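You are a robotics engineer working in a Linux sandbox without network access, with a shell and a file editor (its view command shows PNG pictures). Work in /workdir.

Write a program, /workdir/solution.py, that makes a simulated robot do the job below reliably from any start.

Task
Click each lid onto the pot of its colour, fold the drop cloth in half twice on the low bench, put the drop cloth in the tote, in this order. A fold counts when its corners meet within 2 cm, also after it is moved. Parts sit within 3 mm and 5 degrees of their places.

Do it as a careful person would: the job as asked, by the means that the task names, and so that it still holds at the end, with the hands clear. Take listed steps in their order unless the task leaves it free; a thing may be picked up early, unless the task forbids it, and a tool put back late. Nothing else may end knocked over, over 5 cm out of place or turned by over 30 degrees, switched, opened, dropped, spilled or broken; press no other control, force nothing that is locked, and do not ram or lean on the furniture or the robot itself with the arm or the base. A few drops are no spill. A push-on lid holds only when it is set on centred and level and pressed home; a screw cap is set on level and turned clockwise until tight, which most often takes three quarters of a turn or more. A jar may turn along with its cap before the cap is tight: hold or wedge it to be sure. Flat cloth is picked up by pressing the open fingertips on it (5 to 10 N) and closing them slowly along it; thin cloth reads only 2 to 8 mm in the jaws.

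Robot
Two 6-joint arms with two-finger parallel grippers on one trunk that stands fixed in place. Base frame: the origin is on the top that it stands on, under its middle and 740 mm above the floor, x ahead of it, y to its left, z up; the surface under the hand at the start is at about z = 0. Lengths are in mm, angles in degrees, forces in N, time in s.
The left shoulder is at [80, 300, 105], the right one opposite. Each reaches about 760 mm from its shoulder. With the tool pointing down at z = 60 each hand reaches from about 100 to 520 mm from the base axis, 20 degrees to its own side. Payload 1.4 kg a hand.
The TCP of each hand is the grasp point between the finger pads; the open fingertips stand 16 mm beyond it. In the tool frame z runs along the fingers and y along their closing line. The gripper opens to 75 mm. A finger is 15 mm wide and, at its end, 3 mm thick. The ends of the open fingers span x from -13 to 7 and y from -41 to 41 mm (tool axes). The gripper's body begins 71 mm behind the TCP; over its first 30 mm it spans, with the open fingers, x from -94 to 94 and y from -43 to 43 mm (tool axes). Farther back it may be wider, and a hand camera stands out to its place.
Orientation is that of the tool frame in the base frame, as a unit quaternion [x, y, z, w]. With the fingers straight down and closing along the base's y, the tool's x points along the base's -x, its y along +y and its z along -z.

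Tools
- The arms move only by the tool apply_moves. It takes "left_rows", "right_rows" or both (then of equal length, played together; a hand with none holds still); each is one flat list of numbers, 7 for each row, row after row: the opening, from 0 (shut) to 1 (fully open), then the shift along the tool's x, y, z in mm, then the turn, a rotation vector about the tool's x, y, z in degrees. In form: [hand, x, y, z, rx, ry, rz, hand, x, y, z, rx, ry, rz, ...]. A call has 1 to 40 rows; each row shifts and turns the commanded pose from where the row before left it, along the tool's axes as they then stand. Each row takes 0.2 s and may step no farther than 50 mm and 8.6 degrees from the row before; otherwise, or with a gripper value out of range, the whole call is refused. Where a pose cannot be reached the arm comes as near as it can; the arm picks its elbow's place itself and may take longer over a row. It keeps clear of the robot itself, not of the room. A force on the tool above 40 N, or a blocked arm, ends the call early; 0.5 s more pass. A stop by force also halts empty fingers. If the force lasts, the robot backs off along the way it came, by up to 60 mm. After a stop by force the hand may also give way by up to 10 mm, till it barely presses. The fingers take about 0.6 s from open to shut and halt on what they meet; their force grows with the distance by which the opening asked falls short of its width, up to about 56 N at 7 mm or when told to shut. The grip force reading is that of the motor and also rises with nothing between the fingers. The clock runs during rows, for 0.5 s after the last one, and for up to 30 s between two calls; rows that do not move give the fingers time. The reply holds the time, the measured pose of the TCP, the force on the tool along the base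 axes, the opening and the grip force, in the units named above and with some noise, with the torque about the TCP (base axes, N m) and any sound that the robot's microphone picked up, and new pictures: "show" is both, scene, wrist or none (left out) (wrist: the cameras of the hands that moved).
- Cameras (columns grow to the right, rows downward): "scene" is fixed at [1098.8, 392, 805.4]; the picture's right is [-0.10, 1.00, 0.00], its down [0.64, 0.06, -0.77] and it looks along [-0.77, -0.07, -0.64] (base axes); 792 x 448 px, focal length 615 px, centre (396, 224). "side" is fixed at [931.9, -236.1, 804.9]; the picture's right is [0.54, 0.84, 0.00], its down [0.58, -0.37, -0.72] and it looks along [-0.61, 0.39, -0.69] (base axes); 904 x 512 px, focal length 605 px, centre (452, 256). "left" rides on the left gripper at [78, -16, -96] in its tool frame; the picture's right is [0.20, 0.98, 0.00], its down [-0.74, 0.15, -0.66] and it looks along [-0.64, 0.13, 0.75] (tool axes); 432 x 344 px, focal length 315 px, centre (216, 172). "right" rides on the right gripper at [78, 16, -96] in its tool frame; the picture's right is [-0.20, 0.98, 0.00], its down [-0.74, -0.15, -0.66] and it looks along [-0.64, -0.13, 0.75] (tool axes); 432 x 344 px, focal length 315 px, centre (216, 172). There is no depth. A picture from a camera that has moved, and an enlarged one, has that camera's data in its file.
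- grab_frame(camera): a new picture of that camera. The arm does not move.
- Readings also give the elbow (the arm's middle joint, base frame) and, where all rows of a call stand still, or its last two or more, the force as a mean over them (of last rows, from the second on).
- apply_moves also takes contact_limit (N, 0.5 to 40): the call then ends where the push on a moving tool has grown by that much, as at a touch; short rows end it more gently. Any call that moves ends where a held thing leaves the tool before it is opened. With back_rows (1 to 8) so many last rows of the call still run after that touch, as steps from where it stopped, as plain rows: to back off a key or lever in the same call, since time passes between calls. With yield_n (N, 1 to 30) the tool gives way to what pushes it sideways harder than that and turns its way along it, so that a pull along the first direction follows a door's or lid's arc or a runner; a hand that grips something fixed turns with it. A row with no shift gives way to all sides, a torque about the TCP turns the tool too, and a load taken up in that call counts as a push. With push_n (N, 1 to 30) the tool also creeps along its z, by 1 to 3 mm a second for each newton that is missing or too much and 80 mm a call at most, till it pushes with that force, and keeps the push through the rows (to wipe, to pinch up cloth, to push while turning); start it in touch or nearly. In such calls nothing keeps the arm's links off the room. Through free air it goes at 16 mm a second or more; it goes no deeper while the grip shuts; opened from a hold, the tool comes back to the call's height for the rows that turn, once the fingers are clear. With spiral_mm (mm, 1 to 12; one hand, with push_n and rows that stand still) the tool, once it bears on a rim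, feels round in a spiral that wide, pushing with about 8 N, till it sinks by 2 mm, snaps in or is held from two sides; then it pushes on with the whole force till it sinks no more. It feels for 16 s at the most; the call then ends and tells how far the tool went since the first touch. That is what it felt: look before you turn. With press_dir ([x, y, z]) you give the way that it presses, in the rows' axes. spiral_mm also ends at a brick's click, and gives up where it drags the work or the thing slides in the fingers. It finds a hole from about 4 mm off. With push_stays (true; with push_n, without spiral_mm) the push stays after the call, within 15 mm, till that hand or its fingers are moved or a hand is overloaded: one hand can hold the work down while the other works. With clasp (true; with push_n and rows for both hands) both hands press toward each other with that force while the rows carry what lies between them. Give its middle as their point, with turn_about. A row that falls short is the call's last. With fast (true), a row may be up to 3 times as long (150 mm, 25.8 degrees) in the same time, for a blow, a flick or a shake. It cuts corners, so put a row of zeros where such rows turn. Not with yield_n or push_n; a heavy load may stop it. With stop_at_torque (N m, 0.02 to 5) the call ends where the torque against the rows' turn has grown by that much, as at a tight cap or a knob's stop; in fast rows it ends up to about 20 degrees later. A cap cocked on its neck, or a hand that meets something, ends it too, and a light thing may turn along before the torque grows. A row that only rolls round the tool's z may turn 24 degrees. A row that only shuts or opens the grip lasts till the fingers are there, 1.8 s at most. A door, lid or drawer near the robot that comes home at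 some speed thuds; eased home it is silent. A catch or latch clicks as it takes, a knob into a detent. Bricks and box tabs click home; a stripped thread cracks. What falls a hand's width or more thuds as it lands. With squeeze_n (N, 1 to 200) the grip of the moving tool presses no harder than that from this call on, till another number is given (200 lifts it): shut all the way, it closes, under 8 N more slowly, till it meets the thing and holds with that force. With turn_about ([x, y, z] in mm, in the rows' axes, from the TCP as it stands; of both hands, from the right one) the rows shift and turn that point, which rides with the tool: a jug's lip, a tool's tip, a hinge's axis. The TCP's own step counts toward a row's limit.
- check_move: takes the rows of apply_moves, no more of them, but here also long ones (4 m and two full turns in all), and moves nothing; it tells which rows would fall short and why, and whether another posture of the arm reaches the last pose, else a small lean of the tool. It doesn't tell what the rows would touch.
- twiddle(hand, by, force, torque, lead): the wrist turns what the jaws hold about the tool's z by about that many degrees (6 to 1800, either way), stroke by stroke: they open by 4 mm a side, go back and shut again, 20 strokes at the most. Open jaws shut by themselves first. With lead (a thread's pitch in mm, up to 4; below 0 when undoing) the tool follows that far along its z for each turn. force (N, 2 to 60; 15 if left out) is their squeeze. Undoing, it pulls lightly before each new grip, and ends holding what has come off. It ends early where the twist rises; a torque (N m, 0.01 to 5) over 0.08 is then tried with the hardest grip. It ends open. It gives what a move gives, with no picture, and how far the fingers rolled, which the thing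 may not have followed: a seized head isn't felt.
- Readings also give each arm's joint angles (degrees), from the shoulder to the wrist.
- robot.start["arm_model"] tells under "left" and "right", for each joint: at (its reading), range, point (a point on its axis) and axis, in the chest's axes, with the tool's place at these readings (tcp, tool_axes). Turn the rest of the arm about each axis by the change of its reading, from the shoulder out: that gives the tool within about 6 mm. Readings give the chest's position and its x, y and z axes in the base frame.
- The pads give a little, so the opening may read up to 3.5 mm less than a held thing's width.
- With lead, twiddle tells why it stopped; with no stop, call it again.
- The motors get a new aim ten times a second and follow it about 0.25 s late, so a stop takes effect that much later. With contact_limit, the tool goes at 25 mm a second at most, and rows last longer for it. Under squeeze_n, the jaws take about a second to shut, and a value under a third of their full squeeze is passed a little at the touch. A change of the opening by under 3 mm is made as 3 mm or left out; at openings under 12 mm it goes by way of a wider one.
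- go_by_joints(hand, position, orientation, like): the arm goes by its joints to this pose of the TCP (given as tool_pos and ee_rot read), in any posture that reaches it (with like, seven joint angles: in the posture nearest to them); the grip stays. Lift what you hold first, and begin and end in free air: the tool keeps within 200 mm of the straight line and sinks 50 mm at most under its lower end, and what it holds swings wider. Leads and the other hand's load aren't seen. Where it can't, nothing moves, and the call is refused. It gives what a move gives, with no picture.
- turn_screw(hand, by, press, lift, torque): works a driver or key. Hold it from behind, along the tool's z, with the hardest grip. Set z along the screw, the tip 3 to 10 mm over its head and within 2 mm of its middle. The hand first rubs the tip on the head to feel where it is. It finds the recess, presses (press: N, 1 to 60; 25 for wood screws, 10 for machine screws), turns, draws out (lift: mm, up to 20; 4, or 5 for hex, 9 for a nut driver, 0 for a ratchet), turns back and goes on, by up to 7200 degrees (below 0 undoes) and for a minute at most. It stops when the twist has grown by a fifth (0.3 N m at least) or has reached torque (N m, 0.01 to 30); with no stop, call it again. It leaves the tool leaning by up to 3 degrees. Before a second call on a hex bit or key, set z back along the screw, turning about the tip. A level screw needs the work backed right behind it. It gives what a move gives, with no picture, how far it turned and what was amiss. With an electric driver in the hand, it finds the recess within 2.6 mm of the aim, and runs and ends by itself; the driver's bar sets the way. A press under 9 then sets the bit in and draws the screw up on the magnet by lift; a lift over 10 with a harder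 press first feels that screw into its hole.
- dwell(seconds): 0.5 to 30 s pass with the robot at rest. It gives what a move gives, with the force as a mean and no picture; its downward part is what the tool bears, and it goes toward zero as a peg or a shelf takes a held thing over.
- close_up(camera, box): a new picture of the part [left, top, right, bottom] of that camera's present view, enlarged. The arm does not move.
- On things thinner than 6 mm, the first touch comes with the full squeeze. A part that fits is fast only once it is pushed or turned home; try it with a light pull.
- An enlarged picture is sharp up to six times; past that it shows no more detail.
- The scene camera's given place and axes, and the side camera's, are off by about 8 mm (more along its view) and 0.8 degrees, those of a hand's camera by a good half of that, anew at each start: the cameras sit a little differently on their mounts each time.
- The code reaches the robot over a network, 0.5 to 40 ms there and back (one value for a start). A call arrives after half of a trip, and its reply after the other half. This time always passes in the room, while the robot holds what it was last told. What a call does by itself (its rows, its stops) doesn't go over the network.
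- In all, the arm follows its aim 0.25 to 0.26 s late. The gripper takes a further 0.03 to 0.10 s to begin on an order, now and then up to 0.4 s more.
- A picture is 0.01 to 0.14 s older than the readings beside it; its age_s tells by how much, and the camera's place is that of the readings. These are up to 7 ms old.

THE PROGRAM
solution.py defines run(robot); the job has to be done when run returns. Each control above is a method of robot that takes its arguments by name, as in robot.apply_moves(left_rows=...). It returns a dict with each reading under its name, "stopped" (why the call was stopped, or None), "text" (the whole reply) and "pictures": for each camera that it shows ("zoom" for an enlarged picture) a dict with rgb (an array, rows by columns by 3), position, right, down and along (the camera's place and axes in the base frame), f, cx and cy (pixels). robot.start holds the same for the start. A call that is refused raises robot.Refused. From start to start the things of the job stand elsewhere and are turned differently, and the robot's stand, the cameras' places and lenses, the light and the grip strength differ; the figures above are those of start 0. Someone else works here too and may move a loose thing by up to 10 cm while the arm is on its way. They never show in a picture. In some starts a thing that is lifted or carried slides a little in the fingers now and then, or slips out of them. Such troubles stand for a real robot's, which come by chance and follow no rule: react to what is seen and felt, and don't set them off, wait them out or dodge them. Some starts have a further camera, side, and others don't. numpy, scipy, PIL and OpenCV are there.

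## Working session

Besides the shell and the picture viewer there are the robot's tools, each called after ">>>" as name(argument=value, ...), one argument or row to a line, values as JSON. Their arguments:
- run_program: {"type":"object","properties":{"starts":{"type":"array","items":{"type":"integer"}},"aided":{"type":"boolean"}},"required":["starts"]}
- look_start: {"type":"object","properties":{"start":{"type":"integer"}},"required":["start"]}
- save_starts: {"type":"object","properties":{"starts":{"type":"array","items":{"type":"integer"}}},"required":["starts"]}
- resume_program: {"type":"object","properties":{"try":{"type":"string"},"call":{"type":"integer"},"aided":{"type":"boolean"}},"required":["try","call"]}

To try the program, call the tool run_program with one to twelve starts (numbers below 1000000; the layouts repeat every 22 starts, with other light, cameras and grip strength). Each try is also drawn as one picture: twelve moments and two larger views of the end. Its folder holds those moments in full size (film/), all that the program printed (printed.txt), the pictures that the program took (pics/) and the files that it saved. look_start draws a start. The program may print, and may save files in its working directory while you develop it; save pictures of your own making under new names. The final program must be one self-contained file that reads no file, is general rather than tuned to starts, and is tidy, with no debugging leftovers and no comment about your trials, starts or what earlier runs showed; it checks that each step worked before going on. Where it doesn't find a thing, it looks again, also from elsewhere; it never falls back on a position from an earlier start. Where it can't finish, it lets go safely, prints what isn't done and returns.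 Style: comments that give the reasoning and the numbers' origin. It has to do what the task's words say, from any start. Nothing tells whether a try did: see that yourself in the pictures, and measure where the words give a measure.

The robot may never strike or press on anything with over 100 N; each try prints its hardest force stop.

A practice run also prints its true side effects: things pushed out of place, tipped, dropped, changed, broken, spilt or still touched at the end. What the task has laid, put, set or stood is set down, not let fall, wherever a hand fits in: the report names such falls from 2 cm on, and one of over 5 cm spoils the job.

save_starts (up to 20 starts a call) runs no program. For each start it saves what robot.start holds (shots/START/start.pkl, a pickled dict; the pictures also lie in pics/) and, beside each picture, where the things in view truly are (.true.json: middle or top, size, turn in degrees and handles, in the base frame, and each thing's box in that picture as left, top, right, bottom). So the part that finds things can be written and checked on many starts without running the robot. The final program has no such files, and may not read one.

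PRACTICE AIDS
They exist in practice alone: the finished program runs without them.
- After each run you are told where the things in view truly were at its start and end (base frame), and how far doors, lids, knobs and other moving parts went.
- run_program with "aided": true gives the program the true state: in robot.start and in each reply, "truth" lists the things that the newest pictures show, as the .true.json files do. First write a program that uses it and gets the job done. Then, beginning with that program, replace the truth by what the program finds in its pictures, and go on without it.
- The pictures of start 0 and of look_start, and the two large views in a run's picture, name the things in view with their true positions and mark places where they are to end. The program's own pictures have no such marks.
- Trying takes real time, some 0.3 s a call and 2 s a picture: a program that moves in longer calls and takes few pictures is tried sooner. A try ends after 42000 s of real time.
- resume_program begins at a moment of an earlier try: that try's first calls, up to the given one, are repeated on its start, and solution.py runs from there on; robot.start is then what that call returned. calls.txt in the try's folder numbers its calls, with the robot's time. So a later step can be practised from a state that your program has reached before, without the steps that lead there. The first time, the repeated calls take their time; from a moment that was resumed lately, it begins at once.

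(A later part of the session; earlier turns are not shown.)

```bash
cd /workdir; sed -n 1,290p src/h_spread.py
```

```text
# ----------------------------------------------------------------------------
# Spreading the crumpled cloth: getting the two corners of a short edge in hand
# ----------------------------------------------------------------------------

LONG, SHORT = 480.0, 330.0  # the cloth's sides
DIAGONAL = np.hypot(LONG, SHORT)
# A hanging corner tucks itself under unless it is dragged from its first touch: the hands go
# 1.6 times as far ahead as they sink. These are the ends of their way: ahead of where the corner
# comes to lie, and up from where it just touches the bench.
FLAP_WAY = ((-100, 32), (125, -108))
GENTLY = (3, 6)  # easing out over a whole swing of the cloth leaves it hanging still
ALOFT = 540.0  # held this high, a long edge hangs clear of the pots
# How a hand may face where only the hold matters.
ANY_SCOOP, ANY_NIP = {"spread": 45, "both_ways": True}, {"spread": 25, "both_ways": True}


class Pinch:
    """A way to pinch a corner. The middle of the open fingertips comes down at inset along its
    bisector; let go, the corner comes to lie at held from them."""

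    def __init__(self, inset, opening, held, yaw=0.0, tilt=0.0):
        self.inset, self.opening, self.held, self.yaw, self.tilt = inset, opening, held, yaw, tilt

    def place(self, corner):
        return corner.place + self.inset * along(corner.inward)


def scoop(inset, yaw=0.0):
    """The fingertips stand on the bench to both sides of the corner. That gets all that lies
    there, but can crush a single corner for good."""
    return Pinch(inset, 2 * inset + 17, inset, yaw)


def nip(layers, side):
    """One fingertip stands on the cloth, 32 mm in and higher by its thickness; the other pushes
    the corner up to it. That brings the layers' corners together, and they drop flat again."""
    return Pinch(11.5, 41, 24, side * 90 * DEG, layers * 2 * DEG)


class Hold:
    """How a hand has pinched a corner, relative to the corner's bisector. A pinch cannot turn
    over, so only one of the corner's edges can run to the other hand without a twist. The hold
    is fit if that one is known to be the short edge."""

    def __init__(self, arm, corner, pinch):
        self.neat, self.fit = corner.flat, False
        self.inset = np.array([pinch.held, (arm.tip - corner.place) @ along(corner.inward + np.pi / 2), 0])
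        self.yaw = wrap(yaw_of(arm.pose[1]) - corner.inward)
        self.setbacks = 0


class Frames:
    """Places on the bench with a way ahead; across runs from the far arm's side to the near
    arm's. Indexing picks some of them."""

    def __init__(self, origin, yaw, side):
        self.origin, self.yaw, self.side = origin, yaw, side

    def __getitem__(self, index):
        return Frames(self.origin[index], self.yaw[index], self.side)

    def __call__(self, ahead, across=0.0, up=0.0):
        ahead, across, up = (np.asarray(length)[..., None] for length in (ahead, across, up))
        return (self.origin + ahead * along(self.yaw)
                + across * self.side * along(self.yaw + np.pi / 2) + up * UP)

    def measure(self, place):
        """How far ahead and across a place lies."""
        return ((place - self.origin) @ turn(2, self.yaw))[:2] * [1, self.side]


def cheapest(frames, *stages):
    """The frame with the least sum of three costs. Each stage thins out the field for the
    next, dearer one."""
    total = np.zeros(len(frames.yaw))
    for stage, most in zip(stages, (None, 1000, 1)):
        total = total + stage(frames)
        best = np.argsort(total)[:np.isfinite(total).sum()][:most]
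        if not len(best):
            raise Trouble("the arms find no room for the cloth")
        frames, total = frames[best], total[best]
    note('frame', frames.origin[0], frames.yaw[0] / DEG, 'cost', total[0])
    return frames[0]


def outermost(places, way):
    """The tip of a patch of cloth in this direction, taken as a corner."""
    tip = places[(places @ way).argmax()]
    near = places[norm(places - tip) < 35]
    return Corner(tip, heading(unit(near.mean(0) - tip) - 0.4 * way))


class Spreader(Hands):
    # The cloth is worked on between board and tote. The arm next to that place is called the
    # near one; the far one only just gets there.
    @cached_property
    def middle(self):
        return at_height((self.board + self.tote.place) / 2, 0)

    @cached_property
    def near(self):
        return min(self.arms, key=lambda arm: norm(arm.base - self.middle))

    @property
    def far(self):
        return self.other(self.near)

    def look_for_tote(self):
        """Looks where the tote was seen, or else over the whole bench."""
        for anew in (not self.tote, True):
            around = densest(self.fixed_shots(), ("blue",), 90) if anew else self.tote.place
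            self.among([Layer(100)], lambda: self.park(square_round(around, 150, 100, 30)))
            if self.find_tote(around):
                return
        raise Trouble("the tote is not in sight")

    def frames(self, yaws, step=20.0):
        x, y, yaw = grid(np.arange(130, 620, step), self.middle[1] + np.arange(-400, 401, step),
                         yaws * DEG)
        return Frames(np.c_[x, y, 0 * x], yaw, self.near.side)

    def chart(self, shot, centre, half=150, step=1.25):
        keep(self, shot)
        return Chart(shot, at_height(centre, 0), half, self.room, step)

    def drapes(self, height):
        return [Layer(height)] + [Drape(arm.tip) for arm in self.arms if arm.hold]

    # -- taking hold and letting go -------------------------------------------

    def approach(self, arm, corner, pinch, **options):
        """Brings the open fingers over a corner. Gives their attitude and the close view."""
        place = pinch.place(corner)
        tool = self.plan_touch(arm, place, corner.inward + pinch.yaw, opening=pinch.opening, **options)
        self.set_jaws({arm: pinch.opening}, 2)
        hover = place + 42 * tool[:, 2] / tool[2, 2]  # back along the fingers, the corner stays in view
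        self.among(self.drapes(35), lambda: self.travel(arm, arm.for_tip(hover, tool)))
        return tool, self.chart(self.hand_shot(arm), corner.place, 80, 0.75)

    def close_on(self, arm, corner, pinch, tool):
        note('pinch', arm.name, corner, 'yaw', yaw_of(tool) / DEG, 'lean', np.arccos(-tool[2, 2]) / DEG)
        place = pinch.place(corner)
        tool = from_rotvec(np.cross(along(corner.inward), UP) * pinch.tilt) @ tool
        if self.room_for_fingers(place, tool, arm.opening) > 8 and self.squeeze_on(arm, place, tool):
            arm.hold = Hold(arm, corner, pinch)
        else:
            self.let_go([arm])
        return arm.hold is not None

    def take_end(self, arm, end):
        """Pinches an end of the cloth, whatever its shape; after a miss, farther in."""
        if end.flat and self.try_corner(arm, end):
            return
        for deeper in (0, 25):
            tool, chart = self.approach(arm, end, scoop(20), **ANY_SCOOP)
            seen = self.find_end(chart, end.place, end.inward, 30)
            if seen and (seen.flat or not end.flat):
                end = seen
            if deeper:
                end = Corner(end.place + deeper * along(end.inward), end.inward)
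            if self.close_on(arm, end, scoop(20), tool):
                return
        raise Trouble("the fingers missed the cloth")

    def try_corner(self, arm, corner):
        """Nips a corner if it looks right from close by too. Gives it, or None."""
        pinch = nip(1, self.near.side * (1 if arm is self.near else -1))
        for _ in range(2):
            try:
                tool, chart = self.approach(arm, corner, pinch, **ANY_NIP)
            except Trouble as trouble:
                note('no approach', corner, trouble)
                return None
            corners = chart.corners(corner.place, 30, corner.inward, 32 * DEG)
            note('close', corners)
            close = next((c for c in corners if c.flat or c.square and corner.flat), None)
            close = close or corner.flat and chart.stack(corner, 25)
            if not close:
                return None
            corner = close
            if self.close_on(arm, corner, pinch, tool):
                arm.hold.neat = True
                return corner
        return None

    def take_corner(self, arm, places, wanted=None):
        """Looks at these places in turn, and pinches the first flat corner that is wanted, or
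        else another."""
        def candidates():
            others = []
            for place in places:
                self.set_jaws({arm: JAW})
                shot = self.look_at(arm, place, heading(place - arm.base), self.drapes(70), 300)
                corners = self.chart(shot, place, 180).corners(place, 160, 0, np.pi) if shot else []
                note('corners', arm.name, place, corners)
                for corner in corners:
                    if corner.likely and (not wanted or wanted(corner)):
                        yield corner
                    elif corner.likely:
                        others.append(corner)
            yield from sorted(others, key=lambda corner: not corner.flat)

        tried = []
        for corner in candidates():
            if all(norm(corner.place - old.place) > 25 or corner.flat > old.flat for old in tried):
                tried.append(corner)
                taken = self.try_corner(arm, corner)
                if taken:
                    return taken
        return None

    def let_go(self, arms, height=110):
        self.set_jaws({arm: 45 for arm in arms})
        for arm in arms:
            arm.hold, arm.dropped = None, arm.tip
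        self.carry({arm: [arm.tip + 15 * UP, at_height(arm.tip, max(arm.tip[2] + 20, height))]
                    for arm in arms}, speed=120)

    def put_down(self, arm):
        """Lowers what this hand holds onto free bench, and lets go."""
        other = self.other(arm)
        if not other.hold:
            self.among(self.drapes(100), lambda: self.park(at_height(arm.tip, 0)[None], [other]))
        places = self.frames(np.zeros(1)).origin
        cost = (norm(places - at_height(arm.tip, 0)) / 40
                + shortfall(self.room(places), 60 + arm.tip[2] / 4, 20) / 8)
        for up in (50, min(arm.tip[2], 450)):
            cost += self.strain_aloft(arm, places + up * UP)
        if other.hold:
            cost += shortfall(norm((places - other.tip)[:, :2]), 280, 0) / 10
        for _ in range(3):
            place = places[cost.argmin()]
            cost += 20 * (norm(places - place) < 80)
            if arm.opening < 0.4 or arm.tip[2] < 70 and self.room(arm.tip) > 0:
                break
            with suppress(Trouble):
                self.carry({arm: [at_height(place, arm.tip[2]), place + 50 * UP]})
        with suppress(Trouble):
            self.let_go([arm])

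    def regroup(self):
        """After a setback the better hold, if it is a true corner, gets one more attempt."""
        for arm in self.arms:
            if arm.opening < 0.4:
                arm.hold = None
        holders = [arm for arm in (self.near, self.far) if arm.hold]
        for arm in sorted(holders, key=lambda arm: (arm.hold.fit, arm.hold.neat)):
            arm.hold.setbacks += 1
            if self.other(arm).hold or not arm.hold.neat or arm.hold.setbacks > 2:
                self.put_down(arm)

    # -- the cloth as it lies ---------------------------------------------------

    def find_cloth(self):
        """The places on the bench that the cloth covers."""
        field = square_round(self.middle, 300, 60, 0)
        self.among([Layer(100)], lambda: self.park(field[self.room(field) > 0]))
        shots = self.fixed_shots(box_corners(self.middle + 30 * UP, [300, 400, 30]))
        places = cloth_places([self.chart(shot, self.middle, 440, 3) for shot in shots])
        centre = places.mean(0) if len(places) > 200 else self.middle
        radial = heading(centre - self.near.base)
        self.set_jaws({self.near: JAW})
        shots += [self.look_at(self.near, centre, radial + off * DEG, [Layer(100)], 460)
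                  for off in (-60, 60)]
        return cloth_places([self.chart(shot, centre, 340, 2.5) for shot in shots if shot])

    def ends_for(self, arm, places):
        """The ends of this patch of cloth that the hand can take, the best first, with their
        costs. A thin end that sticks out is likely a single layer close to a corner."""
        centre, options = places.mean(0), []
        for way in RING[::2]:
            end = outermost(places, way)
            place = end.place + 20 * along(end.inward)
            # Behind the heap an end may be only its top; the end last held has led nowhere.
            cost = ((norm(places - end.place) < 70).sum() / 40 - norm(end.place - centre) / 20
                    + 3 * way @ unit(centre - arm.base) + shortfall(self.room(place), 40, 15)
                    + shortfall(norm(end.place - arm.dropped), 130, 0) / 3
                    + self.strain_at_bench(arm, place, end.inward, opening=60, **ANY_SCOOP)[0][0] / 4)
            options.append((cost, end))
        ends = []
        for cost, end in sorted(options, key=lambda option: option[0]):
            if cost < np.inf and all(norm(end.place - other.place) > 110 for _, other in ends):
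                ends.append((cost, end))
        return ends

    def take_any_end(self):
        """A hand takes a flat corner, or else some end; the near hand if it can."""
        places = self.find_cloth()
```

```bash
cd /workdir; sed -n 290,520p src/h_spread.py
```

```text
        places = self.find_cloth()
        if len(places) < 400:
            raise Trouble("the cloth is not in sight")
        for arm in sorted(self.arms, key=lambda arm: norm(arm.base - places.mean(0)) - 60 * (arm is self.near)):
            ends = [end for _, end in self.ends_for(arm, places)]
            if ends:
                self.among([Layer(100)], lambda: self.park(places[::200], [self.other(arm)]))
            if self.take_corner(arm, [end.place for end in ends[:4]]):
                return
            for end in ends[:3]:
                with suppress(Trouble):
                    return self.take_end(arm, self.look_for_end(arm, end, 40) or end)
        raise Trouble("no end of the cloth is to be had")

    def find_end(self, chart, near, inward, reach):
        """The cloth's end that points against this heading: a flat corner, or just its tip."""
        places = cloth_places([chart])
        places = places[norm(places - near) < reach + 35]
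        if len(places) * chart.step ** 2 < 300:
            return None
        tip = outermost(places, -along(inward))
        flat = [c for c in chart.corners(tip.place, 100, inward, 96 * DEG) if c.flat]
        return min(flat, key=lambda corner: norm(corner.place - tip.place), default=tip)

    def look_for_end(self, arm, expected, reach):
        """Follows the cloth's end with the camera, till it is in the middle of the view."""
        self.set_jaws({arm: JAW})
        end, place = None, expected.place
        for _ in range(3):
            shot = self.look_at(arm, place, expected.inward, self.drapes(60), 300)
            end = shot and self.find_end(self.chart(shot, place, 190), place, expected.inward, reach)
            if not end or norm(end.place - place) < 50 or norm(end.place - expected.place) > 150:
                break
            place = end.place
        return end

    # -- the tail: the lowest point of hanging cloth is at or near a corner -----

    def plan_tail(self, holder, taker, length):
        def lying(f):
            return sum(shortfall(self.room(f(ahead)), 80, least) for ahead, least
                       in ((-60, 10), (0, 45), (150, -20))) / 10

        def holding(f):
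            return (self.strain_aloft(holder, f(-70, 0, length + 20))
                    + self.strain_aloft(holder, f(240, 0, length - 190))
                    + np.abs(wrap(f.yaw - heading(f(0) - taker.base))) / (15 * DEG)
                    + shortfall(-norm(f(0) - at_height(taker.base, 0)), -480, -580) / 10)

        def taking(f):
            return sum(self.strain_at_bench(taker, f(ahead), f.yaw)[0] for ahead in (-30, 60)) / 2

        return cheapest(self.frames(np.arange(-90, 91, 15)), lying, holding, taking)

    def take_tail(self, holder):
        """Hangs the cloth from one hand and drags its tail onto the bench for the other. Gives
        about how much cloth is between them."""
        taker = self.other(holder)
        length = DIAGONAL - 40 if holder.hold.neat else 480 if holder.opening < 3.3 else 380
        for _ in range(3):
            frame = self.plan_tail(holder, taker, length)
            self.among(self.drapes(100), lambda: self.park(frame(0)[None], [taker]))
            self.carry({holder: [holder.tip + 50 * UP, frame(-70, 0, min(length + 100, 570))]}, speed=220)
            self.shake(np.cross(UP, unit(at_height(holder.tip - holder.base, 0))))
            self.carry({holder: [frame(-70, 0, length + 20)]}, rest=8)
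            self.carry({holder: [frame(90, 0, length - 75), frame(240, 0, length - 190)]}, speed=130)
            end = self.look_for_end(taker, Corner(frame(0), frame.yaw), 150)
            # A tail that has not touched the bench shows beyond the hand, or not at all.
            ahead = (end.place - frame(0)) @ along(frame.yaw) if end else 170
            length = np.clip(length - min(ahead, 170), 280, DIAGONAL)
            note('tail', frame(0), end, 'ahead', ahead, 'length', length)
            if ahead < 110:
                with suppress(Trouble):
                    self.take_end(taker, end)
                    return length
        raise Trouble("the cloth's tail is not to be had")

    # -- two hands ------------------------------------------------------------

    def stretch(self, least):
        """Takes the hands apart in the air till the cloth holds them back, and shakes it out.
        Gives their distance."""
        far, near = self.far, self.near
        # Between the arms, and ahead enough for both to be at ease.
        frame = Frames(np.array([380, near.side * (250 - least) / 3, ALOFT]), 0.0, near.side)
        goals = {far: frame(0), near: frame(0, least)}
        self.carry({arm: [arm.tip + 45 * UP * (arm.tip[2] < 400), goal] for arm, goal in goals.items()},
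                   {arm: tool_axes(heading(goal - arm.base)) for arm, goal in goals.items()},
                   speed=200, rest=1)
        self.shake(along(0.0))
        span = norm(near.tip - far.tip)
        while span < DIAGONAL:
            self.carry({near: [near.tip + frame(0, 24) - frame(0)]}, speed=90, rest=1)
            gain, span = norm(near.tip - far.tip) - span, norm(near.tip - far.tip)
            if gain < 13:
                break
        self.carry({near: [near.tip + frame(0, -50) - frame(0)]})
        self.shake(along(0.0))
        return span

    def shake(self, way):
        """Swings the cloth to and fro near its own pace of about once a second. That throws
        off a flap that hangs over the held edge."""
        beats, aims = np.array([1, 0, -1, 0] * 3 + [0] * 4), {}
        for arm in (arm for arm in self.arms if arm.hold):
            strokes = {0: np.zeros(6)}
            for beat in (1, -1):
                q = arm.q
                for reach in np.arange(1, 6) * 22:
                    farther = posture(arm, arm.tip + beat * reach * way, arm.pose[1], q)
                    if np.abs(farther - arm.q).max() > 28 * DEG or not self.is_free(arm, farther)[0]:
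                        break
                    q = farther
                strokes[beat] = q - arm.q
            aims[arm] = [arm.aim + strokes[beat] for beat in beats]
            note('shake', arm.name, [int(norm(arm.forward(arm.q + strokes[b])[0] - arm.pose[0])) for b in (1, -1)])
        self.send(aims, fast=True)
        if any(arm.opening < 0.4 for arm in aims):
            raise Trouble("the cloth has slipped out")

    def plan_flap(self, taker, holds, inward):
        """The origin is where the corner comes to lie; inward is its bisector in the frame."""
        def lying(f):
            clear = sum(shortfall(self.room(f(*at)), wanted, least) for at, wanted, least in (
                ((-90, 0), 40, 5), ((0, 0), 90, 45), ((80, -70), 40, -10), ((80, 70), 40, -10)))
            # Where it hangs at first, the cloth has to keep off the trunk and the arms' feet.
            line = np.linspace(*(across for across, _ in holds.values()), 3)
            return (clear + sum(shortfall(f(FLAP_WAY[0][0], at)[:, 0], 190, 110)
                                + shortfall(self.from_front(f(200, at)), 50, -np.inf) / 4 for at in line)) / 8

        def holding(f):
            return sum(self.strain_aloft(arm, f(ahead, across, max(up + rise, 50)))
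                       for arm, (across, up) in holds.items() for ahead, rise in FLAP_WAY
                       ) + shortfall(-norm(f(0) - at_height(taker.base, 0)), -460, -580) / 12

        def taking(f):
            return sum(self.strain_at_bench(taker, f(*at), f.yaw + f.side * inward + np.pi / 2, 15, True, 41)[0]
                       for at in ((-30, 0), (45, 40), (45, -40))) / 3

        return cheapest(self.frames(np.arange(-40, 41, 10)), lying, holding, taking)

    def way_to_rest(self, arm, frame, across):
        """Lays the hand's end of the cloth down beyond the flap, if need be on pots or tote."""
        ahead, share, up = grid(np.arange(120, 301, 20), [1, 0.85, 0.7, 0.55], [50, 105, 140])
        places = frame(ahead, share * across, up)
        cost = (self.strain_aloft(arm, places) + up / 30 + 10 * (1 - share)
                + np.abs(ahead - 110 - 0.5 * arm.tip[2]) / 25
                + shortfall(self.from_front(places), 60, -np.inf) / 8
                + np.where(up < 100, shortfall(self.room(places), 60, 30) / 8, 0))
        place = places[cost.argmin()]
        return [at_height(place, max(place[2], min(arm.tip[2], 105))), place]

    def regrip(self, taker, holds, inward, wanted):
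        """Drags a hanging corner onto the bench, where it lies flat; one hand lets go and takes
        it. holds: how far across and up from that corner each hand is."""
        frame = self.plan_flap(taker, holds, inward)
        (back, high), (ahead, low) = FLAP_WAY
        above = np.clip(ALOFT - max(up for _, up in holds.values()), high, high + 50)
        self.carry({arm: [frame(back, across, up + above)] for arm, (across, up) in holds.items()},
                   speed=200, rest=2, ease=GENTLY)
        see(self, 'hang')
        self.carry({arm: [frame(back + 1, across, up + high), frame(ahead, across, max(up + low, 50))]
                    for arm, (across, up) in holds.items()}, speed=170)
        self.carry({arm: self.way_to_rest(arm, frame, across) for arm, (across, _) in holds.items()
                    if arm is taker or arm.tip[2] > 230})
        see(self, 'flaps')
        self.let_go([taker])
        toward = np.sign(holds[taker][0] - holds[self.other(taker)][0])
        places = [frame(-25), frame(80, -70 * toward), frame(0, 110 * toward), frame(-90, -50 * toward),
                  frame(60, 210 * toward)]
        corner = self.take_corner(taker, places, lambda corner: wanted(corner, frame))
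        if not corner:
            raise Trouble("no corner of the cloth lies flat")
        note('landed', (corner.place - frame(0)) @ turn(2, frame.yaw), wanted(corner, frame))
        return wanted(corner, frame)

    def take_flap(self, taker, span, edge):
        """One hand takes the corner that a short edge joins to the other hand's. That edge hangs
        at right angles to a held long edge, else at the angle that the span leaves it. Raising
        the taker lifts the other corners off the bench, and brings the far hand nearer."""
        keeper, way = self.other(taker), 1 if taker is self.near else -1
        if edge and span < LONG + 10:
            angle, tilt, length = 90 * DEG, 20 * DEG, SHORT - 11
        else:
            angle = np.arccos(np.clip(SHORT / (span + 30), SHORT / DIAGONAL, 0.77))
            tilt, length = (8 if taker is self.near else 20) * DEG, SHORT - 25  # a round ridge
        holds = {keeper: length * np.array([-way * np.cos(angle - tilt), np.sin(angle - tilt)])}
        holds[taker] = holds[keeper] + max(span - 25, 230) * np.array([way * np.cos(tilt), np.sin(tilt)])
        self.regrip(taker, holds, way * (angle - tilt - 45 * DEG), lambda corner, frame: (
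            norm(corner.place - taker.dropped) > 110 and norm(corner.place - keeper.tip) < SHORT + 25))

    def take_lower_corner(self, taker, span):
        """A fit hand changes to the corner at the end of its long edge. Laid down, that one shows
        its other face, so the new hold is fit as well, and diagonal to the other hand's."""
        way, fit = 1 if taker is self.far else -1, taker.hold.fit
        holds = {taker: (0, LONG - 11), self.other(taker): (way * max(span - 15, 230), LONG - 11)}
        meant = self.regrip(taker, holds, way * 45 * DEG,
                            lambda corner, frame: norm(corner.place - frame(20)) < 130)
        taker.hold.fit = fit and meant

    def take_short_edge(self):
        """From the cloth as it lies or is held to its hanging untwisted by a short edge. A hand
        that takes a short edge's other end is fit by that; the hand that waits is not changed."""
        far, near = self.far, self.near
        if not (far.hold or near.hold):
            self.take_any_end()
            see(self, 'end')
        least, fresh = 250, None
        if not (far.hold and near.hold):
            least = np.clip(self.take_tail(near if near.hold else far) - 130, 230, 450)
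            see(self, 'tail %d' % least)
        for _ in range(7):
            span = self.stretch(least)
            short = span < SHORT + 50
            if short and fresh:
                fresh.hold.fit = True
            see(self, 'span %d' % span)
            fit = [arm for arm in (near, far) if arm.hold.fit]
            if short and len(fit) == 2:
                return
            if short:
                self.take_lower_corner(fit[0] if fit else near, span)
                fresh = None
            else:
                edge, fresh = fresh is not None, far if near.hold.fit else near
                self.take_flap(fresh, span, edge)
            least = np.clip(norm(near.tip - far.tip) - 50, 250, 420)
        raise Trouble("the cloth does not open out")
```

```bash
cd /workdir; cat src/i_fold.py
```

```text
# ----------------------------------------------------------------------------
# Folding: the cloth hangs by one edge, its lower half is dragged onto the bench,
# and the hands come back over it to the lower edge.
# ----------------------------------------------------------------------------

HALF_LONG = LONG / 2 - 4  # the bend takes up a little
# A hanging edge digs in and rolls under, unless it is dragged for about 100 mm while it barely
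# bears on the bench. The hands' way for that: ahead of where the edge comes to lie, and up from
# where it just touches.
DRAG_WAY = ((-85, 8), (115, -52))
# For the second fold the hands lift the far side and so drag the near one toward them, to about
# this far from where the far side lay. There the far hand reaches it.
DRAGGED = 190.0


def fit_edge(charts, frame, width):
    """The frame near this one whose open edge and sides part cloth from wood best, or None."""
    ahead, across, skew = grid(np.arange(-100, 171, 5), np.arange(-70, 71, 5), np.arange(-32, 33, 2) * DEG)
    frames = Frames(frame(ahead, width / 2 + across), frame.yaw + skew, frame.side)
    frames.origin = frames(0, -width / 2)
    if not charts:
        return None
    # 1 is cloth, -1 wood, 0 unseen.
    evidence = np.clip(sum(2 * chart.cloth - chart.seen for chart in charts), -1, 1)
    pairs = [((7, at), (-7, at)) for at in np.linspace(10, width - 10, 20)]
    pairs += [((at, side + way), (at, side - way)) for at in np.linspace(10, 100, 7)
              for side, way in ((0, 7), (width, -7))]
    fits = sum(np.maximum(np.minimum(charts[0].at(evidence, frames(*inner)),
                                     -charts[0].at(evidence, frames(*outer))), 0) for inner, outer in pairs)
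    fits -= np.abs(across) / 60  # with no side in view, the cloth is where it was meant to be
    near = fits > fits.max() - 1
    note('fit', fits.max(), near.sum(), frames.origin[near].mean(0), frames.origin[near].std(0), frames.yaw[near].mean() / DEG)
    if fits.max() < 8:
        return None
    return Frames(frames.origin[near].mean(0), frames.yaw[near].mean(), frame.side)


class Folder(Spreader):
    # A frame's origin is the far hand's corner of an edge; the rest of the cloth lies ahead.

    def inward(self, arm, frame):
        """The bisector of the edge's corner on this arm's side."""
        return frame.yaw + (1 if arm is self.far else -1) * frame.side * np.pi / 4

    def corner_of(self, arm, frame, width):
        return Corner(frame(0, width * (arm is self.near)), self.inward(arm, frame))

    def frame_of(self, corners):
        """The frame whose edge runs between these two corners, and that edge's length."""
        far, near, side = corners[self.far].place, corners[self.near].place, self.near.side
        return Frames(at_height(far, 0), heading(near - far) - side * np.pi / 2, side), norm(near - far)

    def side_of(self, frame):
        """The frame of the far side of the cloth that is folded once."""
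        return Frames(frame(HALF_LONG), frame.yaw + frame.side * np.pi / 2, frame.side)

    def fence(self, arm, frame, span):
        """The way from this hand to the other one on an edge."""
        return frame(0, span if arm is self.far else -span) - frame(0)

    def strain_at_corner(self, arm, frames, width, pinch, **options):
        corner = self.corner_of(arm, frames, width)
        return self.strain_at_bench(arm, pinch.place(corner), corner.inward + pinch.yaw, spread=15,
                                    opening=pinch.opening, alone=True, **options)[0]

    def strain_at_edge(self, frames):
        return sum(self.strain_at_corner(arm, frames, SHORT, nip(1, frames.side), both_ways=True,
                                         fence=self.fence(arm, frames, SHORT - 20)) for arm in self.arms)

    def strain_at_end(self, frames):
        """At the end of the second fold the far arm is stretched and its wrist wound up, and the
        near arm is cramped."""
        side = self.side_of(frames)
        far, near = ((side(DRAGGED - 17, across) - arm.base)[..., :2]
                     for arm, across in ((self.far, 17), (self.near, HALF_LONG - 17)))
        roll = np.abs(wrap(heading(far) - frames.yaw + frames.side * np.pi / 4)) / DEG
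        return (shortfall(-norm(far), -600, -750) / 8 + shortfall(norm(near), 260, 195) / 8
                + shortfall(-roll, -100, -150) / 4)

    def strain_of_both_folds(self, frames):
        side = self.side_of(frames)
        return self.strain_at_edge(frames) + self.strain_at_end(frames) + sum(
            self.strain_at_corner(arm, side, HALF_LONG, nip(2, -side.side)) for arm in self.arms)

    def plan_fold(self):
        """The frame in which the cloth's lower edge is to lie."""
        def lying(f):
            rooms = [np.min([self.room(f(ahead, across)) for across in np.linspace(0, SHORT, 4)], 0)
                     for ahead in (DRAG_WAY[0][0], -10, LONG / 4, LONG / 2)]
            return ((shortfall(rooms[0], 30, -5) + sum(shortfall(room, 50, 25) for room in rooms[1:])) / 5
                    + self.strain_at_end(f))

        def holding(f):
            return sum(self.strain_aloft(arm, f(ahead, across, up))
                       for arm, across in ((self.far, 22), (self.near, SHORT - 22))
                       for ahead, up in ((DRAG_WAY[0][0], LONG - 20), (0.54 * LONG, 0.45 * LONG)))

        def folding(f):
            return sum(self.strain_of_both_folds(Frames(f(ahead), f.yaw, f.side))
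                       for ahead in (-10, 15)) / 2 - self.strain_at_end(f)

        return cheapest(self.frames(np.arange(-45, 46, 5), 10), lying, holding, folding)

    def carry_edge(self, frame, width, span, stops, sags=(0, 0), **options):
        """Takes the held edge through these places (ahead, up); each hand lower by its sag."""
        ways = {arm: [frame(ahead, (width + side * span) / 2, up - sag) for ahead, up in stops]
                for arm, side, sag in zip((self.far, self.near), (-1, 1), sags)}
        self.carry(ways, **options)

    def look_back(self, arm, frame, width):
        """The hand turns about its fingertips till its camera sees the lower edge."""
        yaw, lean, swing = grid(np.arange(60, 151, 10), np.arange(-30, 46, 10), np.arange(-45, 46, 10))
        inward = np.sign(self.inward(arm, frame) - frame.yaw)
        tools = tool_axes(frame.yaw + inward * yaw * DEG, lean * DEG, swing * DEG)
        q, mount = arm.for_tip(arm.tip, tools), self.mounts[arm]
        edge = frame(*grid(np.array([-40, 20, 80]), np.linspace(-30, width + 30, 9)))
        seen = (edge - arm.tip) @ tools @ mount.tool.T + mount.tcp + mount.tool @ TIP
        # The shut fingers hide a wedge below their tips.
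        across, down = np.moveaxis(mount.pixel(seen) - mount.pixel(mount.tcp + mount.tool @ TIP), -1, 0)
        share = (mount.shows(seen, 8) & (np.abs(across) > 0.6 * down + 15)).mean(1)
        cost = (30 * (1 - share) + yaw / 30 + np.hypot(lean, swing) / 20
                + shortfall(arm.room_in_joints(q) / DEG, 12, 5)
                + shortfall(self.gap_between(arm, q), 40, 20) / 4)
        best = cost.argmin()
        note('look back', arm.name, cost[best], share[best], yaw[best], lean[best], swing[best])
        if np.isfinite(cost[best]) and share[best] > 0.15:
            _, axes = pose_line(arm.pose, (arm.pose[0], tools[best]))
            path = arm.for_tip(arm.tip, axes)
            self.follow({arm: path if arm.room_in_joints(path).min() > 0 else joint_line(arm.q, q[best])})
            return self.hand_shot(arm)
        return None

    def lay_lower_half(self, frame, width, span, hang, sags, wishes):
        """Gives the frame in which the lower edge has come to lie, if it shows."""
        (back, high), (ahead, low) = DRAG_WAY
        self.carry_edge(frame, width, span, [(back, hang + 30)], sags, wishes=wishes, speed=180,
                        rest=2, ease=GENTLY)
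        see(self, 'hang')
        self.carry_edge(frame, width, span, [(back + 3, hang + high), (ahead, hang + low),
                                             (0.55 * hang, 0.5 * hang)], sags, speed=130)
        shots = [self.look_back(arm, frame, width) for arm in (self.far, self.near)]
        charts = [self.chart(shot, frame(50, width / 2), width / 2 + 130, 2.5) for shot in shots if shot]
        see(self, 'half')
        return fit_edge(charts, frame, width)

    def left_behind(self, arm, corner):
        """Raises a pinch, inward so that it draws at nothing, and looks whether a lower layer
        still lies there."""
        inward = along(corner.inward)
        self.carry({arm: [arm.tip + 30 * (UP + inward)]}, speed=80)
        chart = self.chart(self.hand_shot(arm), corner.place, 70, 1.0)
        offsets, eye = chart.places - corner.place, chart.shot.place
        wedge = offsets @ inward > np.abs(offsets @ np.cross(UP, inward)) - 8
        # Lines of sight that pass the fingertips on their outer side meet no held cloth.
        passing = chart.places + (eye - chart.places) * arm.tip[2] / eye[2]
        wedge &= (passing - arm.tip) @ inward < -8
        note('behind', chart.cloth[wedge].sum(), 'of', chart.seen[wedge].sum())
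        return chart.cloth[wedge].sum() > 40

    def take_stack(self, arm, corner, pinch, layered=False, **options):
        """Pinches all the layers at a corner that lies about there. Gives the corner as seen."""
        for _ in range(5):
            tool, chart = self.approach(arm, corner, pinch, **options)
            seen = chart.stack(corner, 40)
            if not seen:
                self.set_jaws({arm: JAW})
                shot = self.look_at(arm, corner.place, corner.inward, self.drapes(50))
                corner = shot and self.chart(shot, corner.place, 170).stack(corner, 105) or corner
            elif norm(seen.place - corner.place) > 25:
                corner = seen
            elif self.close_on(arm, seen, pinch, tool):
                if not (layered and self.left_behind(arm, seen)):
                    return seen
                self.set_down_on({arm: seen})
                corner = seen
        raise Trouble("a corner of the cloth is not to be had")

    def find_lower_corners(self, frame, width, span):
        """The hands creep back toward the lower edge till their cameras have its corners."""
        found = {}
        for ahead, up in ((60, 38), (35, 25), (15, 25)):
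            self.carry_edge(frame, width, span, [(ahead, up)], speed=80)
            for arm in self.arms:
                expected = self.corner_of(arm, frame, width)
                chart = self.chart(self.hand_shot(arm), expected.place, 90, 0.75)
                corners = [c for c in chart.corners(expected.place, 55, expected.inward, 24 * DEG)
                           if c.square and c.flat]
                note('lower', arm.name, expected.place, corners)
                if corners:
                    found[arm] = corners[0]
            if len(found) == 2:
                break
        return found

    def span_of(self, width):
        """The hands' distance when they hold an edge of this width."""
        return width - sum(arm.hold.inset[0] for arm in self.arms)

    def double_over(self, frame, width, strain, both_ways=False):
        """Brings the held edge over the lower one. Gives that one's corners, if they lie flat
        and where the strain of what follows is low."""
        arms, span, hang = (self.far, self.near), self.span_of(width), LONG - 11
        wishes = {arm: self.plan_touch(arm, frame(25, (width + side * span) / 2),
                                       self.inward(arm, frame) + arm.hold.yaw, alone=True, both_ways=both_ways,
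                                       fence=self.fence(arm, frame, span))
                  for arm, side in zip(arms, (-1, 1))}
        aimed, lower, least = frame, {}, strain(frame)[0]
        sags = np.zeros(2)  # how much lower each hand must go
        for attempt in range(7):
            if self.near.tip[2] < 300:
                self.carry_edge(aimed, width, span - 15, [(60, 120), (130, 0.75 * hang), (20, hang + 30)],
                                wishes=wishes, speed=180)
            laid = self.lay_lower_half(aimed, width, span, hang, sags, wishes)
            if not laid:
                continue
            if max(norm(laid(0, at) - frame(0, at)) for at in (0, width)) < 50 + 10 * attempt:
                # Held cloth hangs straight down, so the hands must stay lower than they are
                # ahead, or the bend rolls too far.
                self.carry_edge(laid, width, span, [(0.5 * hang, 0.43 * hang), (0.3 * hang, 0.22 * hang)],
                                speed=130)
                lower = self.find_lower_corners(laid, width, span)
                if len(lower) == 2:
                    laid = self.frame_of(lower)[0]
                    note('strain', strain(laid)[0], 'planned', least)
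                    if strain(laid)[0] < least + 10 * (1 + attempt):
                        return lower
            # A side that hangs short touches late, and so lands too far ahead.
            ahead, across = np.transpose([frame.measure(laid(0, at)) - [0, at] for at in (0, width)])
            note('laid', ahead, across, 'sags', sags)
            # It lands 2 mm farther back for each mm of sag, and a tilt swings it sideways.
            change = np.clip(sags + 0.45 * ahead, -45, 85) - sags
            sags = sags + change
            aimed = Frames(aimed(0, -across.mean() - 1.5 * (change[0] - change[1])), frame.yaw, frame.side)
        # A hold that is twisted after all folds its side of the cloth over.
        for arm in arms:
            arm.hold.fit &= arm in lower
        return None

    def change_ends(self, lower):
        """The hands put their worn holds down and nip the lower corners. Gives their distance."""
        frame, width = self.frame_of(lower)
        self.carry_edge(frame, width, self.span_of(width), [(130, 80), (145, 30)], speed=130)
        self.let_go(self.arms)
        see(self, 'put')
        taken = {arm: self.take_stack(arm, lower[arm], nip(1, frame.side), spread=15, both_ways=True,
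                                      fence=self.fence(arm, frame, width - 20))
                 for arm in (self.far, self.near)}
        for arm in self.arms:
            arm.hold.neat = arm.hold.fit = True
        see(self, 'nipped')
        return self.frame_of(taken)[1]

    def set_down_on(self, lower):
        """Lets the held corners go onto these."""
        tips = {arm: c.place + turn(2, c.inward) @ arm.hold.inset + 7 * UP for arm, c in lower.items()}
        self.carry({arm: [tip + 6 * UP, tip + 2 * UP] for arm, tip in tips.items()}, speed=50, rest=1)
        for arm, tip in tips.items():
            self.settle(arm, tip, 2, 3)
            note('placed', arm.name, arm.tip - tip, 'yaw off', wrap(yaw_of(arm.pose[1]) - lower[arm].inward - arm.hold.yaw) / DEG, 'inset', arm.hold.inset, 'lower', lower[arm])
        see(self, 'placed')
        self.let_go(list(lower), 45)

    def fold_once(self):
        """Gives the two pairs of open corners."""
        frame = self.plan_fold()
        for _ in range(3):
            self.take_short_edge()
            save(self, 'short')
            lower = self.double_over(frame, SHORT, self.strain_at_edge, both_ways=True)
            if lower:
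                width = self.change_ends(lower)
                save(self, 'nipped', width=width, frame=frame)
                lower = self.double_over(frame, width, self.strain_of_both_folds)
            if lower:
                break
        else:
            raise Trouble("the cloth's lower edge does not lie flat")
        self.set_down_on(lower)
        see(self, 'folded')
        for arm, corner in lower.items():
            top = self.chart(self.hand_shot(arm), corner.place, 100, 0.75).top_corner(corner)
            note('gap', arm.name, 'top at', top, 'lower', corner.place)
        self.carry({arm: [at_height(arm.tip, 110)] for arm in self.arms})
        save(self, 'once', lower=lower)
        return lower

    # -- the second fold ------------------------------------------------------

    def upright(self, arm, tip, yaw, last, beside=None, fence=None):
        """The posture for the fingertips at this place and about this yaw that tilts the hand
        least, and keeps off the other arm's posture or behind a fence."""
        off, tilt, way = grid(np.arange(-45, 46, 15), np.arange(0, 61, 6), np.arange(0, 360, 20))
        tools = (from_rotvec(np.cross(along(way * DEG), UP) * tilt[:, None] * DEG)
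                 @ tool_axes(yaw + off * DEG))
        # Out of reach, the hand stays short of the place.
        for short in (0, 15, 30, 45, 60):
            q = arm.for_tip(tip - short * unit(at_height(tip - arm.base, 0)), tools)
            cost = (np.abs(off) / 5 + tilt / 8 + shortfall(arm.room_in_joints(q) / DEG, 14, 5) / 2
                    + np.nan_to_num(norm(q - last)) / (30 * DEG))
            if fence is not None:
                cost += shortfall(norm(fence) - self.bulge(arm, tools, fence, 10), 90, 40) / 8
            good = np.isfinite(cost)
            q, cost = q[good], cost[good]
            if good.any():
                cost += shortfall(self.clearance(arm, q, 30, touch=30), 20, 5) / 3
                if beside is not None:
                    cost += shortfall(self.gap_between(arm, q, beside), 35, 5) / 3
            if np.isfinite(cost).any():
                return q[cost.argmin()]
        raise Trouble(f"the {arm.name} hand finds no room over the cloth")

    def turn_over(self, side, stops, speed=100):
        """Takes the held side through its stops: the far and the near hand's places, and how much
        of the turn is done. A nip stays untwisted if its hand makes a quarter turn on the way."""
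        far, near = self.far, self.near
        postures = {arm: [arm.q] for arm in (far, near)}
        for far_tip, near_tip, turned in stops:
            yaws = {arm: self.inward(arm, side) + 2 * turned * (side.yaw - self.inward(arm, side))
                    - side.side * np.pi / 2 for arm in postures}
            postures[far].append(self.upright(far, far_tip, yaws[far], postures[far][-1],
                                              fence=near_tip - far_tip))
            postures[near].append(self.upright(near, near_tip, yaws[near], postures[near][-1],
                                               beside=postures[far][-1]))
        paths = {arm: through(postures[arm], 10) for arm in postures}
        note('turn', stops[-1], 'gap', self.gap_between(far, paths[far], paths[near]).min(), [np.arccos(-a.forward(paths[a][9::10])[1][:, 2, 2]) / DEG for a in paths])
        if not self.follow(paths, speed, rest=1):
            raise Trouble(f"the cloth was not carried through: {self.stop}")

    def turn_side(self, side, width, stops):
        """The same for stops ahead of the side, up and turned, with a little slack."""
        self.turn_over(side, [(side(ahead, 23, up), side(ahead, width - 23, up), turned)
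                              for ahead, up, turned in stops])

    def take_side(self, side):
        """Nips the far side's two corners: the open ones first, since the other pinch draws at
        the cloth and could part them."""
        far, near, pinch = self.far, self.near, nip(2, -side.side)
        self.among(self.drapes(50), lambda: self.park(side(0, HALF_LONG)[None], [far]))
        corners = {arm: self.corner_of(arm, side, HALF_LONG) for arm in self.arms}
        corners[near] = self.take_stack(near, corners[near], pinch, layered=True, spread=15)
        place = pinch.place(corners[far])
        tool = self.plan_touch(far, place, corners[far].inward + pinch.yaw, spread=15,
                               opening=pinch.opening, alone=True)
        aside = self.upright(near, near.tip, yaw_of(near.pose[1]), near.q,
                             beside=far.for_tip(place + 20 * UP, tool))
        self.follow({near: joint_line(near.q, aside)}, 80)
        corners[far] = self.take_stack(far, corners[far], pinch, spread=15)
        return corners

    def find_stacks(self, side, width):
        """The hands creep on till their cameras have the lower side's corners."""
        edge, found = Frames(side(DRAGGED), side.yaw + np.pi, -side.side), {}
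        for back, up, turned in ((100, 62, 0.85), (70, 38, 1), (50, 28, 1)):
            self.turn_side(Frames(edge.origin, side.yaw, side.side), width, [(-back, up, turned)])
            for arm in self.arms:
                expected = self.corner_of(arm, edge, width)
                seen = self.chart(self.hand_shot(arm), expected.place, 110, 1.0).stack(expected, 45)
                if seen:
                    found[arm] = seen
            if found:
                edge.origin = edge.origin + np.mean([
                    corner.place - self.corner_of(arm, edge, width).place for arm, corner in found.items()], 0)
            see(self, 'creep')
        return {arm: found.get(arm) or self.corner_of(arm, edge, width) for arm in self.arms}

    def fold_again(self, lower):
        far, near = self.far, self.near
        frame, length = self.frame_of(lower)
        corners = self.take_side(self.side_of(frame))
        side, width = self.frame_of(corners)
        see(self, 'side %d' % width)
        self.turn_side(side, width, [(35, 45, 0), (0, 110, 0.1), (-30, length - 160, 0.25)])
        see(self, 'dragged')
        self.turn_side(side, width, [(DRAGGED - 150, 115, 0.55)])
        return self.end_fold(side, width)

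    def end_fold(self, side, width):
        far, near = self.far, self.near
        lower = self.find_stacks(side, width)
        tips = {arm: c.place + arm.hold.inset[0] * along(c.inward) + 11 * UP for arm, c in lower.items()}
        # The open corners matter most, so the far hand gives way if the side is too short. It
        # also stays 10 mm back: a top half that overhangs would keep the fingers off the lower.
        apart = tips[far] - 10 * along(side.yaw) - tips[near]
        tips[far] = tips[near] + unit(apart) * min(norm(apart), width - 30)
        self.turn_over(side, [(tips[far] + 3 * UP, tips[near] + 3 * UP, 1)], 50)
        for arm, tip in tips.items():
            self.settle(arm, tip, 2, 3)
            note('placed', arm.name, arm.tip - tip, 'yaw off', wrap(yaw_of(arm.pose[1]) - lower[arm].inward) / DEG, 'level', np.arcsin(arm.pose[1][2, 1]) / DEG)
        see(self, 'placed')
        self.lift_off(self.arms)
        for arm in self.arms:
            keep(self, self.hand_shot(arm), 'folded')
        see(self, 'folded')
        save(self, 'twice', lower=lower)
        return lower

    def lift_off(self, arms):
        """Opens the jaws just enough for the cloth to drop out, and draws the hands straight up."""
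        self.set_jaws({arm: 20 for arm in arms}, 2)
        for arm in arms:
            arm.hold = None
            arm.wish = arm.pose[1]
        self.carry({arm: [arm.tip + 45 * UP] for arm in arms}, speed=80)
        self.set_jaws({arm: 45 for arm in arms})
```

```bash
cd /workdir; cat src/j_stow.py src/z_run.py exp/util.py build.py
```

```text
# ----------------------------------------------------------------------------
# Stowing: only one arm reaches into the tote. Hung from one hand the layers would fan out,
# so the hand drags the cloth over the rim, where friction keeps them together.
# ----------------------------------------------------------------------------

# The fingertips' ways in the tote's axes: along its length, toward its far wall, and up. They are
# low, or the side corners would hang and tuck under. The last legs swing the cloth round, till its
# long side lies along the tote's. Led by the fold's end, the open corners run 150 mm to the side
# and must still cross the near wall; led by the centre, they trail and need a wider swing.
WAY_BY_FOLD_END = ((-5, -150, 80), (3, -80, 72), (18, 0, 55), (55, 62, 35), (118, 78, 25))
WAY_BY_CENTRE = ((-45, -145, 82), (-45, -60, 74), (-25, 66, 52), (45, 80, 36), (118, 80, 26))
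HITCH = 180.0  # dragged by a corner, the cloth turns like a trailer of this length


class Stower(Folder):
    def plan_drag(self, arm, stops, trail):
        """Postures for these stops. The hand turns along with the cloth, which at first trails
        at this heading."""
        tail, tip, postures = arm.tip + HITCH * along(trail), arm.tip, [arm.q]
        for stop in stops:
            for tip in np.linspace(tip, stop, 10):
                tail = tip + HITCH * unit(at_height(tail - tip, 0))
            postures.append(self.upright(arm, stop, heading(tail - tip) + arm.hold.yaw, postures[-1]))
        return postures

    def cloth_on_rim(self):
        """How long a part of the tote's rim shows its colour to no fixed camera."""
        tote, middle = self.tote, Tote.HALF - Tote.WALL / 2
        turning = np.array([(1, 1), (-1, 1), (-1, -1), (1, -1), (1, 1)]) * middle
        rim = tote.place + np.c_[through(turning, 25), np.full(100, Tote.HEIGHT)] @ tote.axes.T
        seen, blue = np.zeros((2, 100), bool)
        for shot in self.fixed_shots(box_corners(tote.place + 30 * UP, [220, 200, 30])):
            keep(self, shot, 'rim')
            near = rim[:, None] + np.vstack([4 * RING[::12], 9 * RING[::12], -8 * UP])
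            seen |= shot.sees(rim)
            blue |= shot.sees(rim) & (shot.sample(shot.scores["blue"], near).max(1) > 0.4)
        note('rim', seen.sum(), np.flatnonzero(seen & ~blue))
        return (seen & ~blue).mean() * 4 * middle.sum()

    def draw_in(self, lower):
        """Presses on the cloth and slides it along its diagonal toward the robot."""
        arm, (frame, width) = self.near, self.frame_of(lower)
        way = unit(frame(-SHORT / 2, width) - frame(0))
        place = frame(-SHORT / 2, width) - 75 * way
        tool = self.plan_touch(arm, place, heading(place - arm.base), opening=40)
        self.set_jaws({arm: 40})
        self.among(self.drapes(35), lambda: self.travel(arm, arm.for_tip(place + 42 * UP, tool)))
        # The arm gives 3 mm to the newton, so this presses with about 6 N and lags by 25 mm.
        stops = place + np.array([[0], [120], [100]]) * way + np.array([[-12], [-12], [60]]) * UP
        for stop in stops:
            self.straight(arm, stop - tool @ TIP, tool, speed=60, rest=1)
            note('slide', arm.tip, self.reply[arm.name + '_force'])
        self.among(self.drapes(50), lambda: self.park(frame(0)[None], [arm]))
        return {arm: Corner(corner.place + 95 * way, corner.inward) for arm, corner in lower.items()}

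    def plan_stow(self, lower):
        """Of the two closed corners, the one that points at the tote leads: a pinch there need
        not get every layer, since the folds join them. Gives it, its pinch and the hand's stops."""
        tote, (frame, width) = self.tote, self.frame_of(lower)
        if along(frame.yaw) @ (tote.place - frame(0)) > 0:
            corner, pinch, way = lower[self.far], scoop(26, np.pi), WAY_BY_FOLD_END
        else:
            corner = Corner(frame(-SHORT / 2), self.inward(self.far, frame))
            pinch, way = scoop(20, np.pi), WAY_BY_CENTRE
        signs = np.sign([tote.axes[:, 0] @ (frame(0) - frame(0, width)),
                         tote.axes[:, 1] @ (tote.place - corner.place), 1])
        stops = at_height(tote.place, 0) + way * signs @ tote.axes.T
        # The first pull keeps within 60 degrees of the corner's own way, or it would fold it over.
        off = np.clip(wrap(heading(stops[0] - corner.place) - corner.inward - np.pi), -60 * DEG, 60 * DEG)
        first = pinch.place(corner) - 50 * along(corner.inward + off)
        first[2] = np.clip(120 - self.room(first), 25, 85)
        return corner, pinch, [first, *stops]

    def stow(self, lower):
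        """Whether the cloth has come to lie within the tote's walls."""
        self.look_for_tote()
        tote = self.tote
        arm = min(self.arms, key=lambda arm: norm(arm.base - tote.place))
        corner, pinch, stops = self.plan_stow(lower)
        # The corner may lie 20 mm farther out than it seems.
        if self.strain_at_bench(arm, pinch.place(corner) + 20 * unit(corner.place - arm.base),
                                corner.inward + np.pi, spread=20, alone=True)[0] > 25:
            corner, pinch, stops = self.plan_stow(self.draw_in(lower))
        corner = self.take_stack(arm, corner, pinch, layered=True, spread=20)
        see(self, 'scooped')
        postures = self.plan_drag(arm, stops, corner.inward)
        for k in range(1, len(postures)):
            path = through(postures[k - 1:k + 1], 12)
            note('clear', self.clearance(arm, path, touch=30).min())
            if not self.follow({arm: path}, 90, rest=1):
                raise Trouble(f"the cloth was not carried through: {self.stop}")
            see(self, 'stow %d' % k)
        # Raising the hand draws the cloth's tail in.
        for up in (100, 130):
            if self.cloth_on_rim() > 25:
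                high = self.upright(arm, at_height(arm.tip, up), yaw_of(arm.pose[1]), arm.q)
                self.follow({arm: through([arm.q, high, arm.q], 12)}, 90, rest=1)
                see(self, 'drawn')
        self.lift_off([arm])
        self.carry({arm: [at_height(arm.tip - 30 * unit(at_height(arm.tip - arm.base, 0)), 130)]})
        self.among(self.drapes(70), lambda: self.park(square_round(tote.place, 150, 100, 30), [arm]))
        see(self, 'stowed')
        return self.cloth_on_rim() <= 25


# ----------------------------------------------------------------------------
# The job
# ----------------------------------------------------------------------------

PATIENCE = 1700.0  # s on the robot's clock, after which the cloth gets no new attempt


def put_cloth_away(worker):
    """Gives what could not be done. After a setback the cloth is taken up as it lies."""
    for attempt in itertools.count(1):
        try:
            if not any(arm.hold for arm in worker.arms):
                worker.look_for_tote()
            inside = worker.stow(worker.fold_again(worker.fold_once()))
            return [] if inside else ["the cloth hangs over the tote's rim"]
        except Trouble as trouble:
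            note('TROUBLE', trouble)
            see(worker, 'trouble')
            worker.regroup()
            if worker.reply["clock"] > PATIENCE or attempt > 25:
                for arm in worker.arms:
                    if arm.hold:
                        worker.put_down(arm)
                return [f"the cloth is not folded and stowed: {trouble}"]


def run(robot):
    worker = Stower(robot)
    worker.survey()
    undone = worker.fit_lids()
    save(worker, 'lids')
    undone += put_cloth_away(worker)
    print("Not done: " + "; ".join(undone) if undone else "Done.")
def V(*a): return np.array(a,float)
def truth_corners(m): return np.array([t for t in m.robot.truth if t['name']=='drop cloth'][0]['own_corners'])
def see(m,text):
    if not m.robot.truth: return note('##',text,'t=%.0f'%m.reply['clock'])
    t=[]
    for s in m.fixed_shots():
        keep(m,s,text);t=[t for t in m.robot.truth if t['name']=='drop cloth'] or t
    if not t: note('##',text,'not in view');return
    c=np.array(t[0]['own_corners'])
    note('##',text,'t=%.0f'%m.reply['clock'],c.astype(int).tolist(),'sides',norm(c-np.roll(c,-1,0)).astype(int),[(a.name[0],int(norm(c-a.tip).argmin()),int(norm(c-a.tip).min()),a.opening,'F' if a.hold.fit else 'N' if a.hold.neat else 'r') for a in m.arms if a.hold])
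import sys,glob,re
src=''.join(open(f).read() for f in sorted(glob.glob('/workdir/src/[a-y]_*.py')))
open('/workdir/dev/lib.py','w').write(src+'\ndef note(*a): print(*a)\ndef keep(*a): pass\ndef see(*a): pass\ndef save(*a,**k): pass\n')
if len(sys.argv)>1:
    open('/workdir/solution.py','w').write(src+'\n\n'+open('/workdir/dev/devtools.py').read()+'\n\n'+open(sys.argv[1]).read())
else:
    src+=open(glob.glob('/workdir/src/z_*.py')[0]).read()
    open('/workdir/solution.py','w').write(re.sub(r'(?m)^ *(note|keep|see|save)\(.*\n','',src))
```

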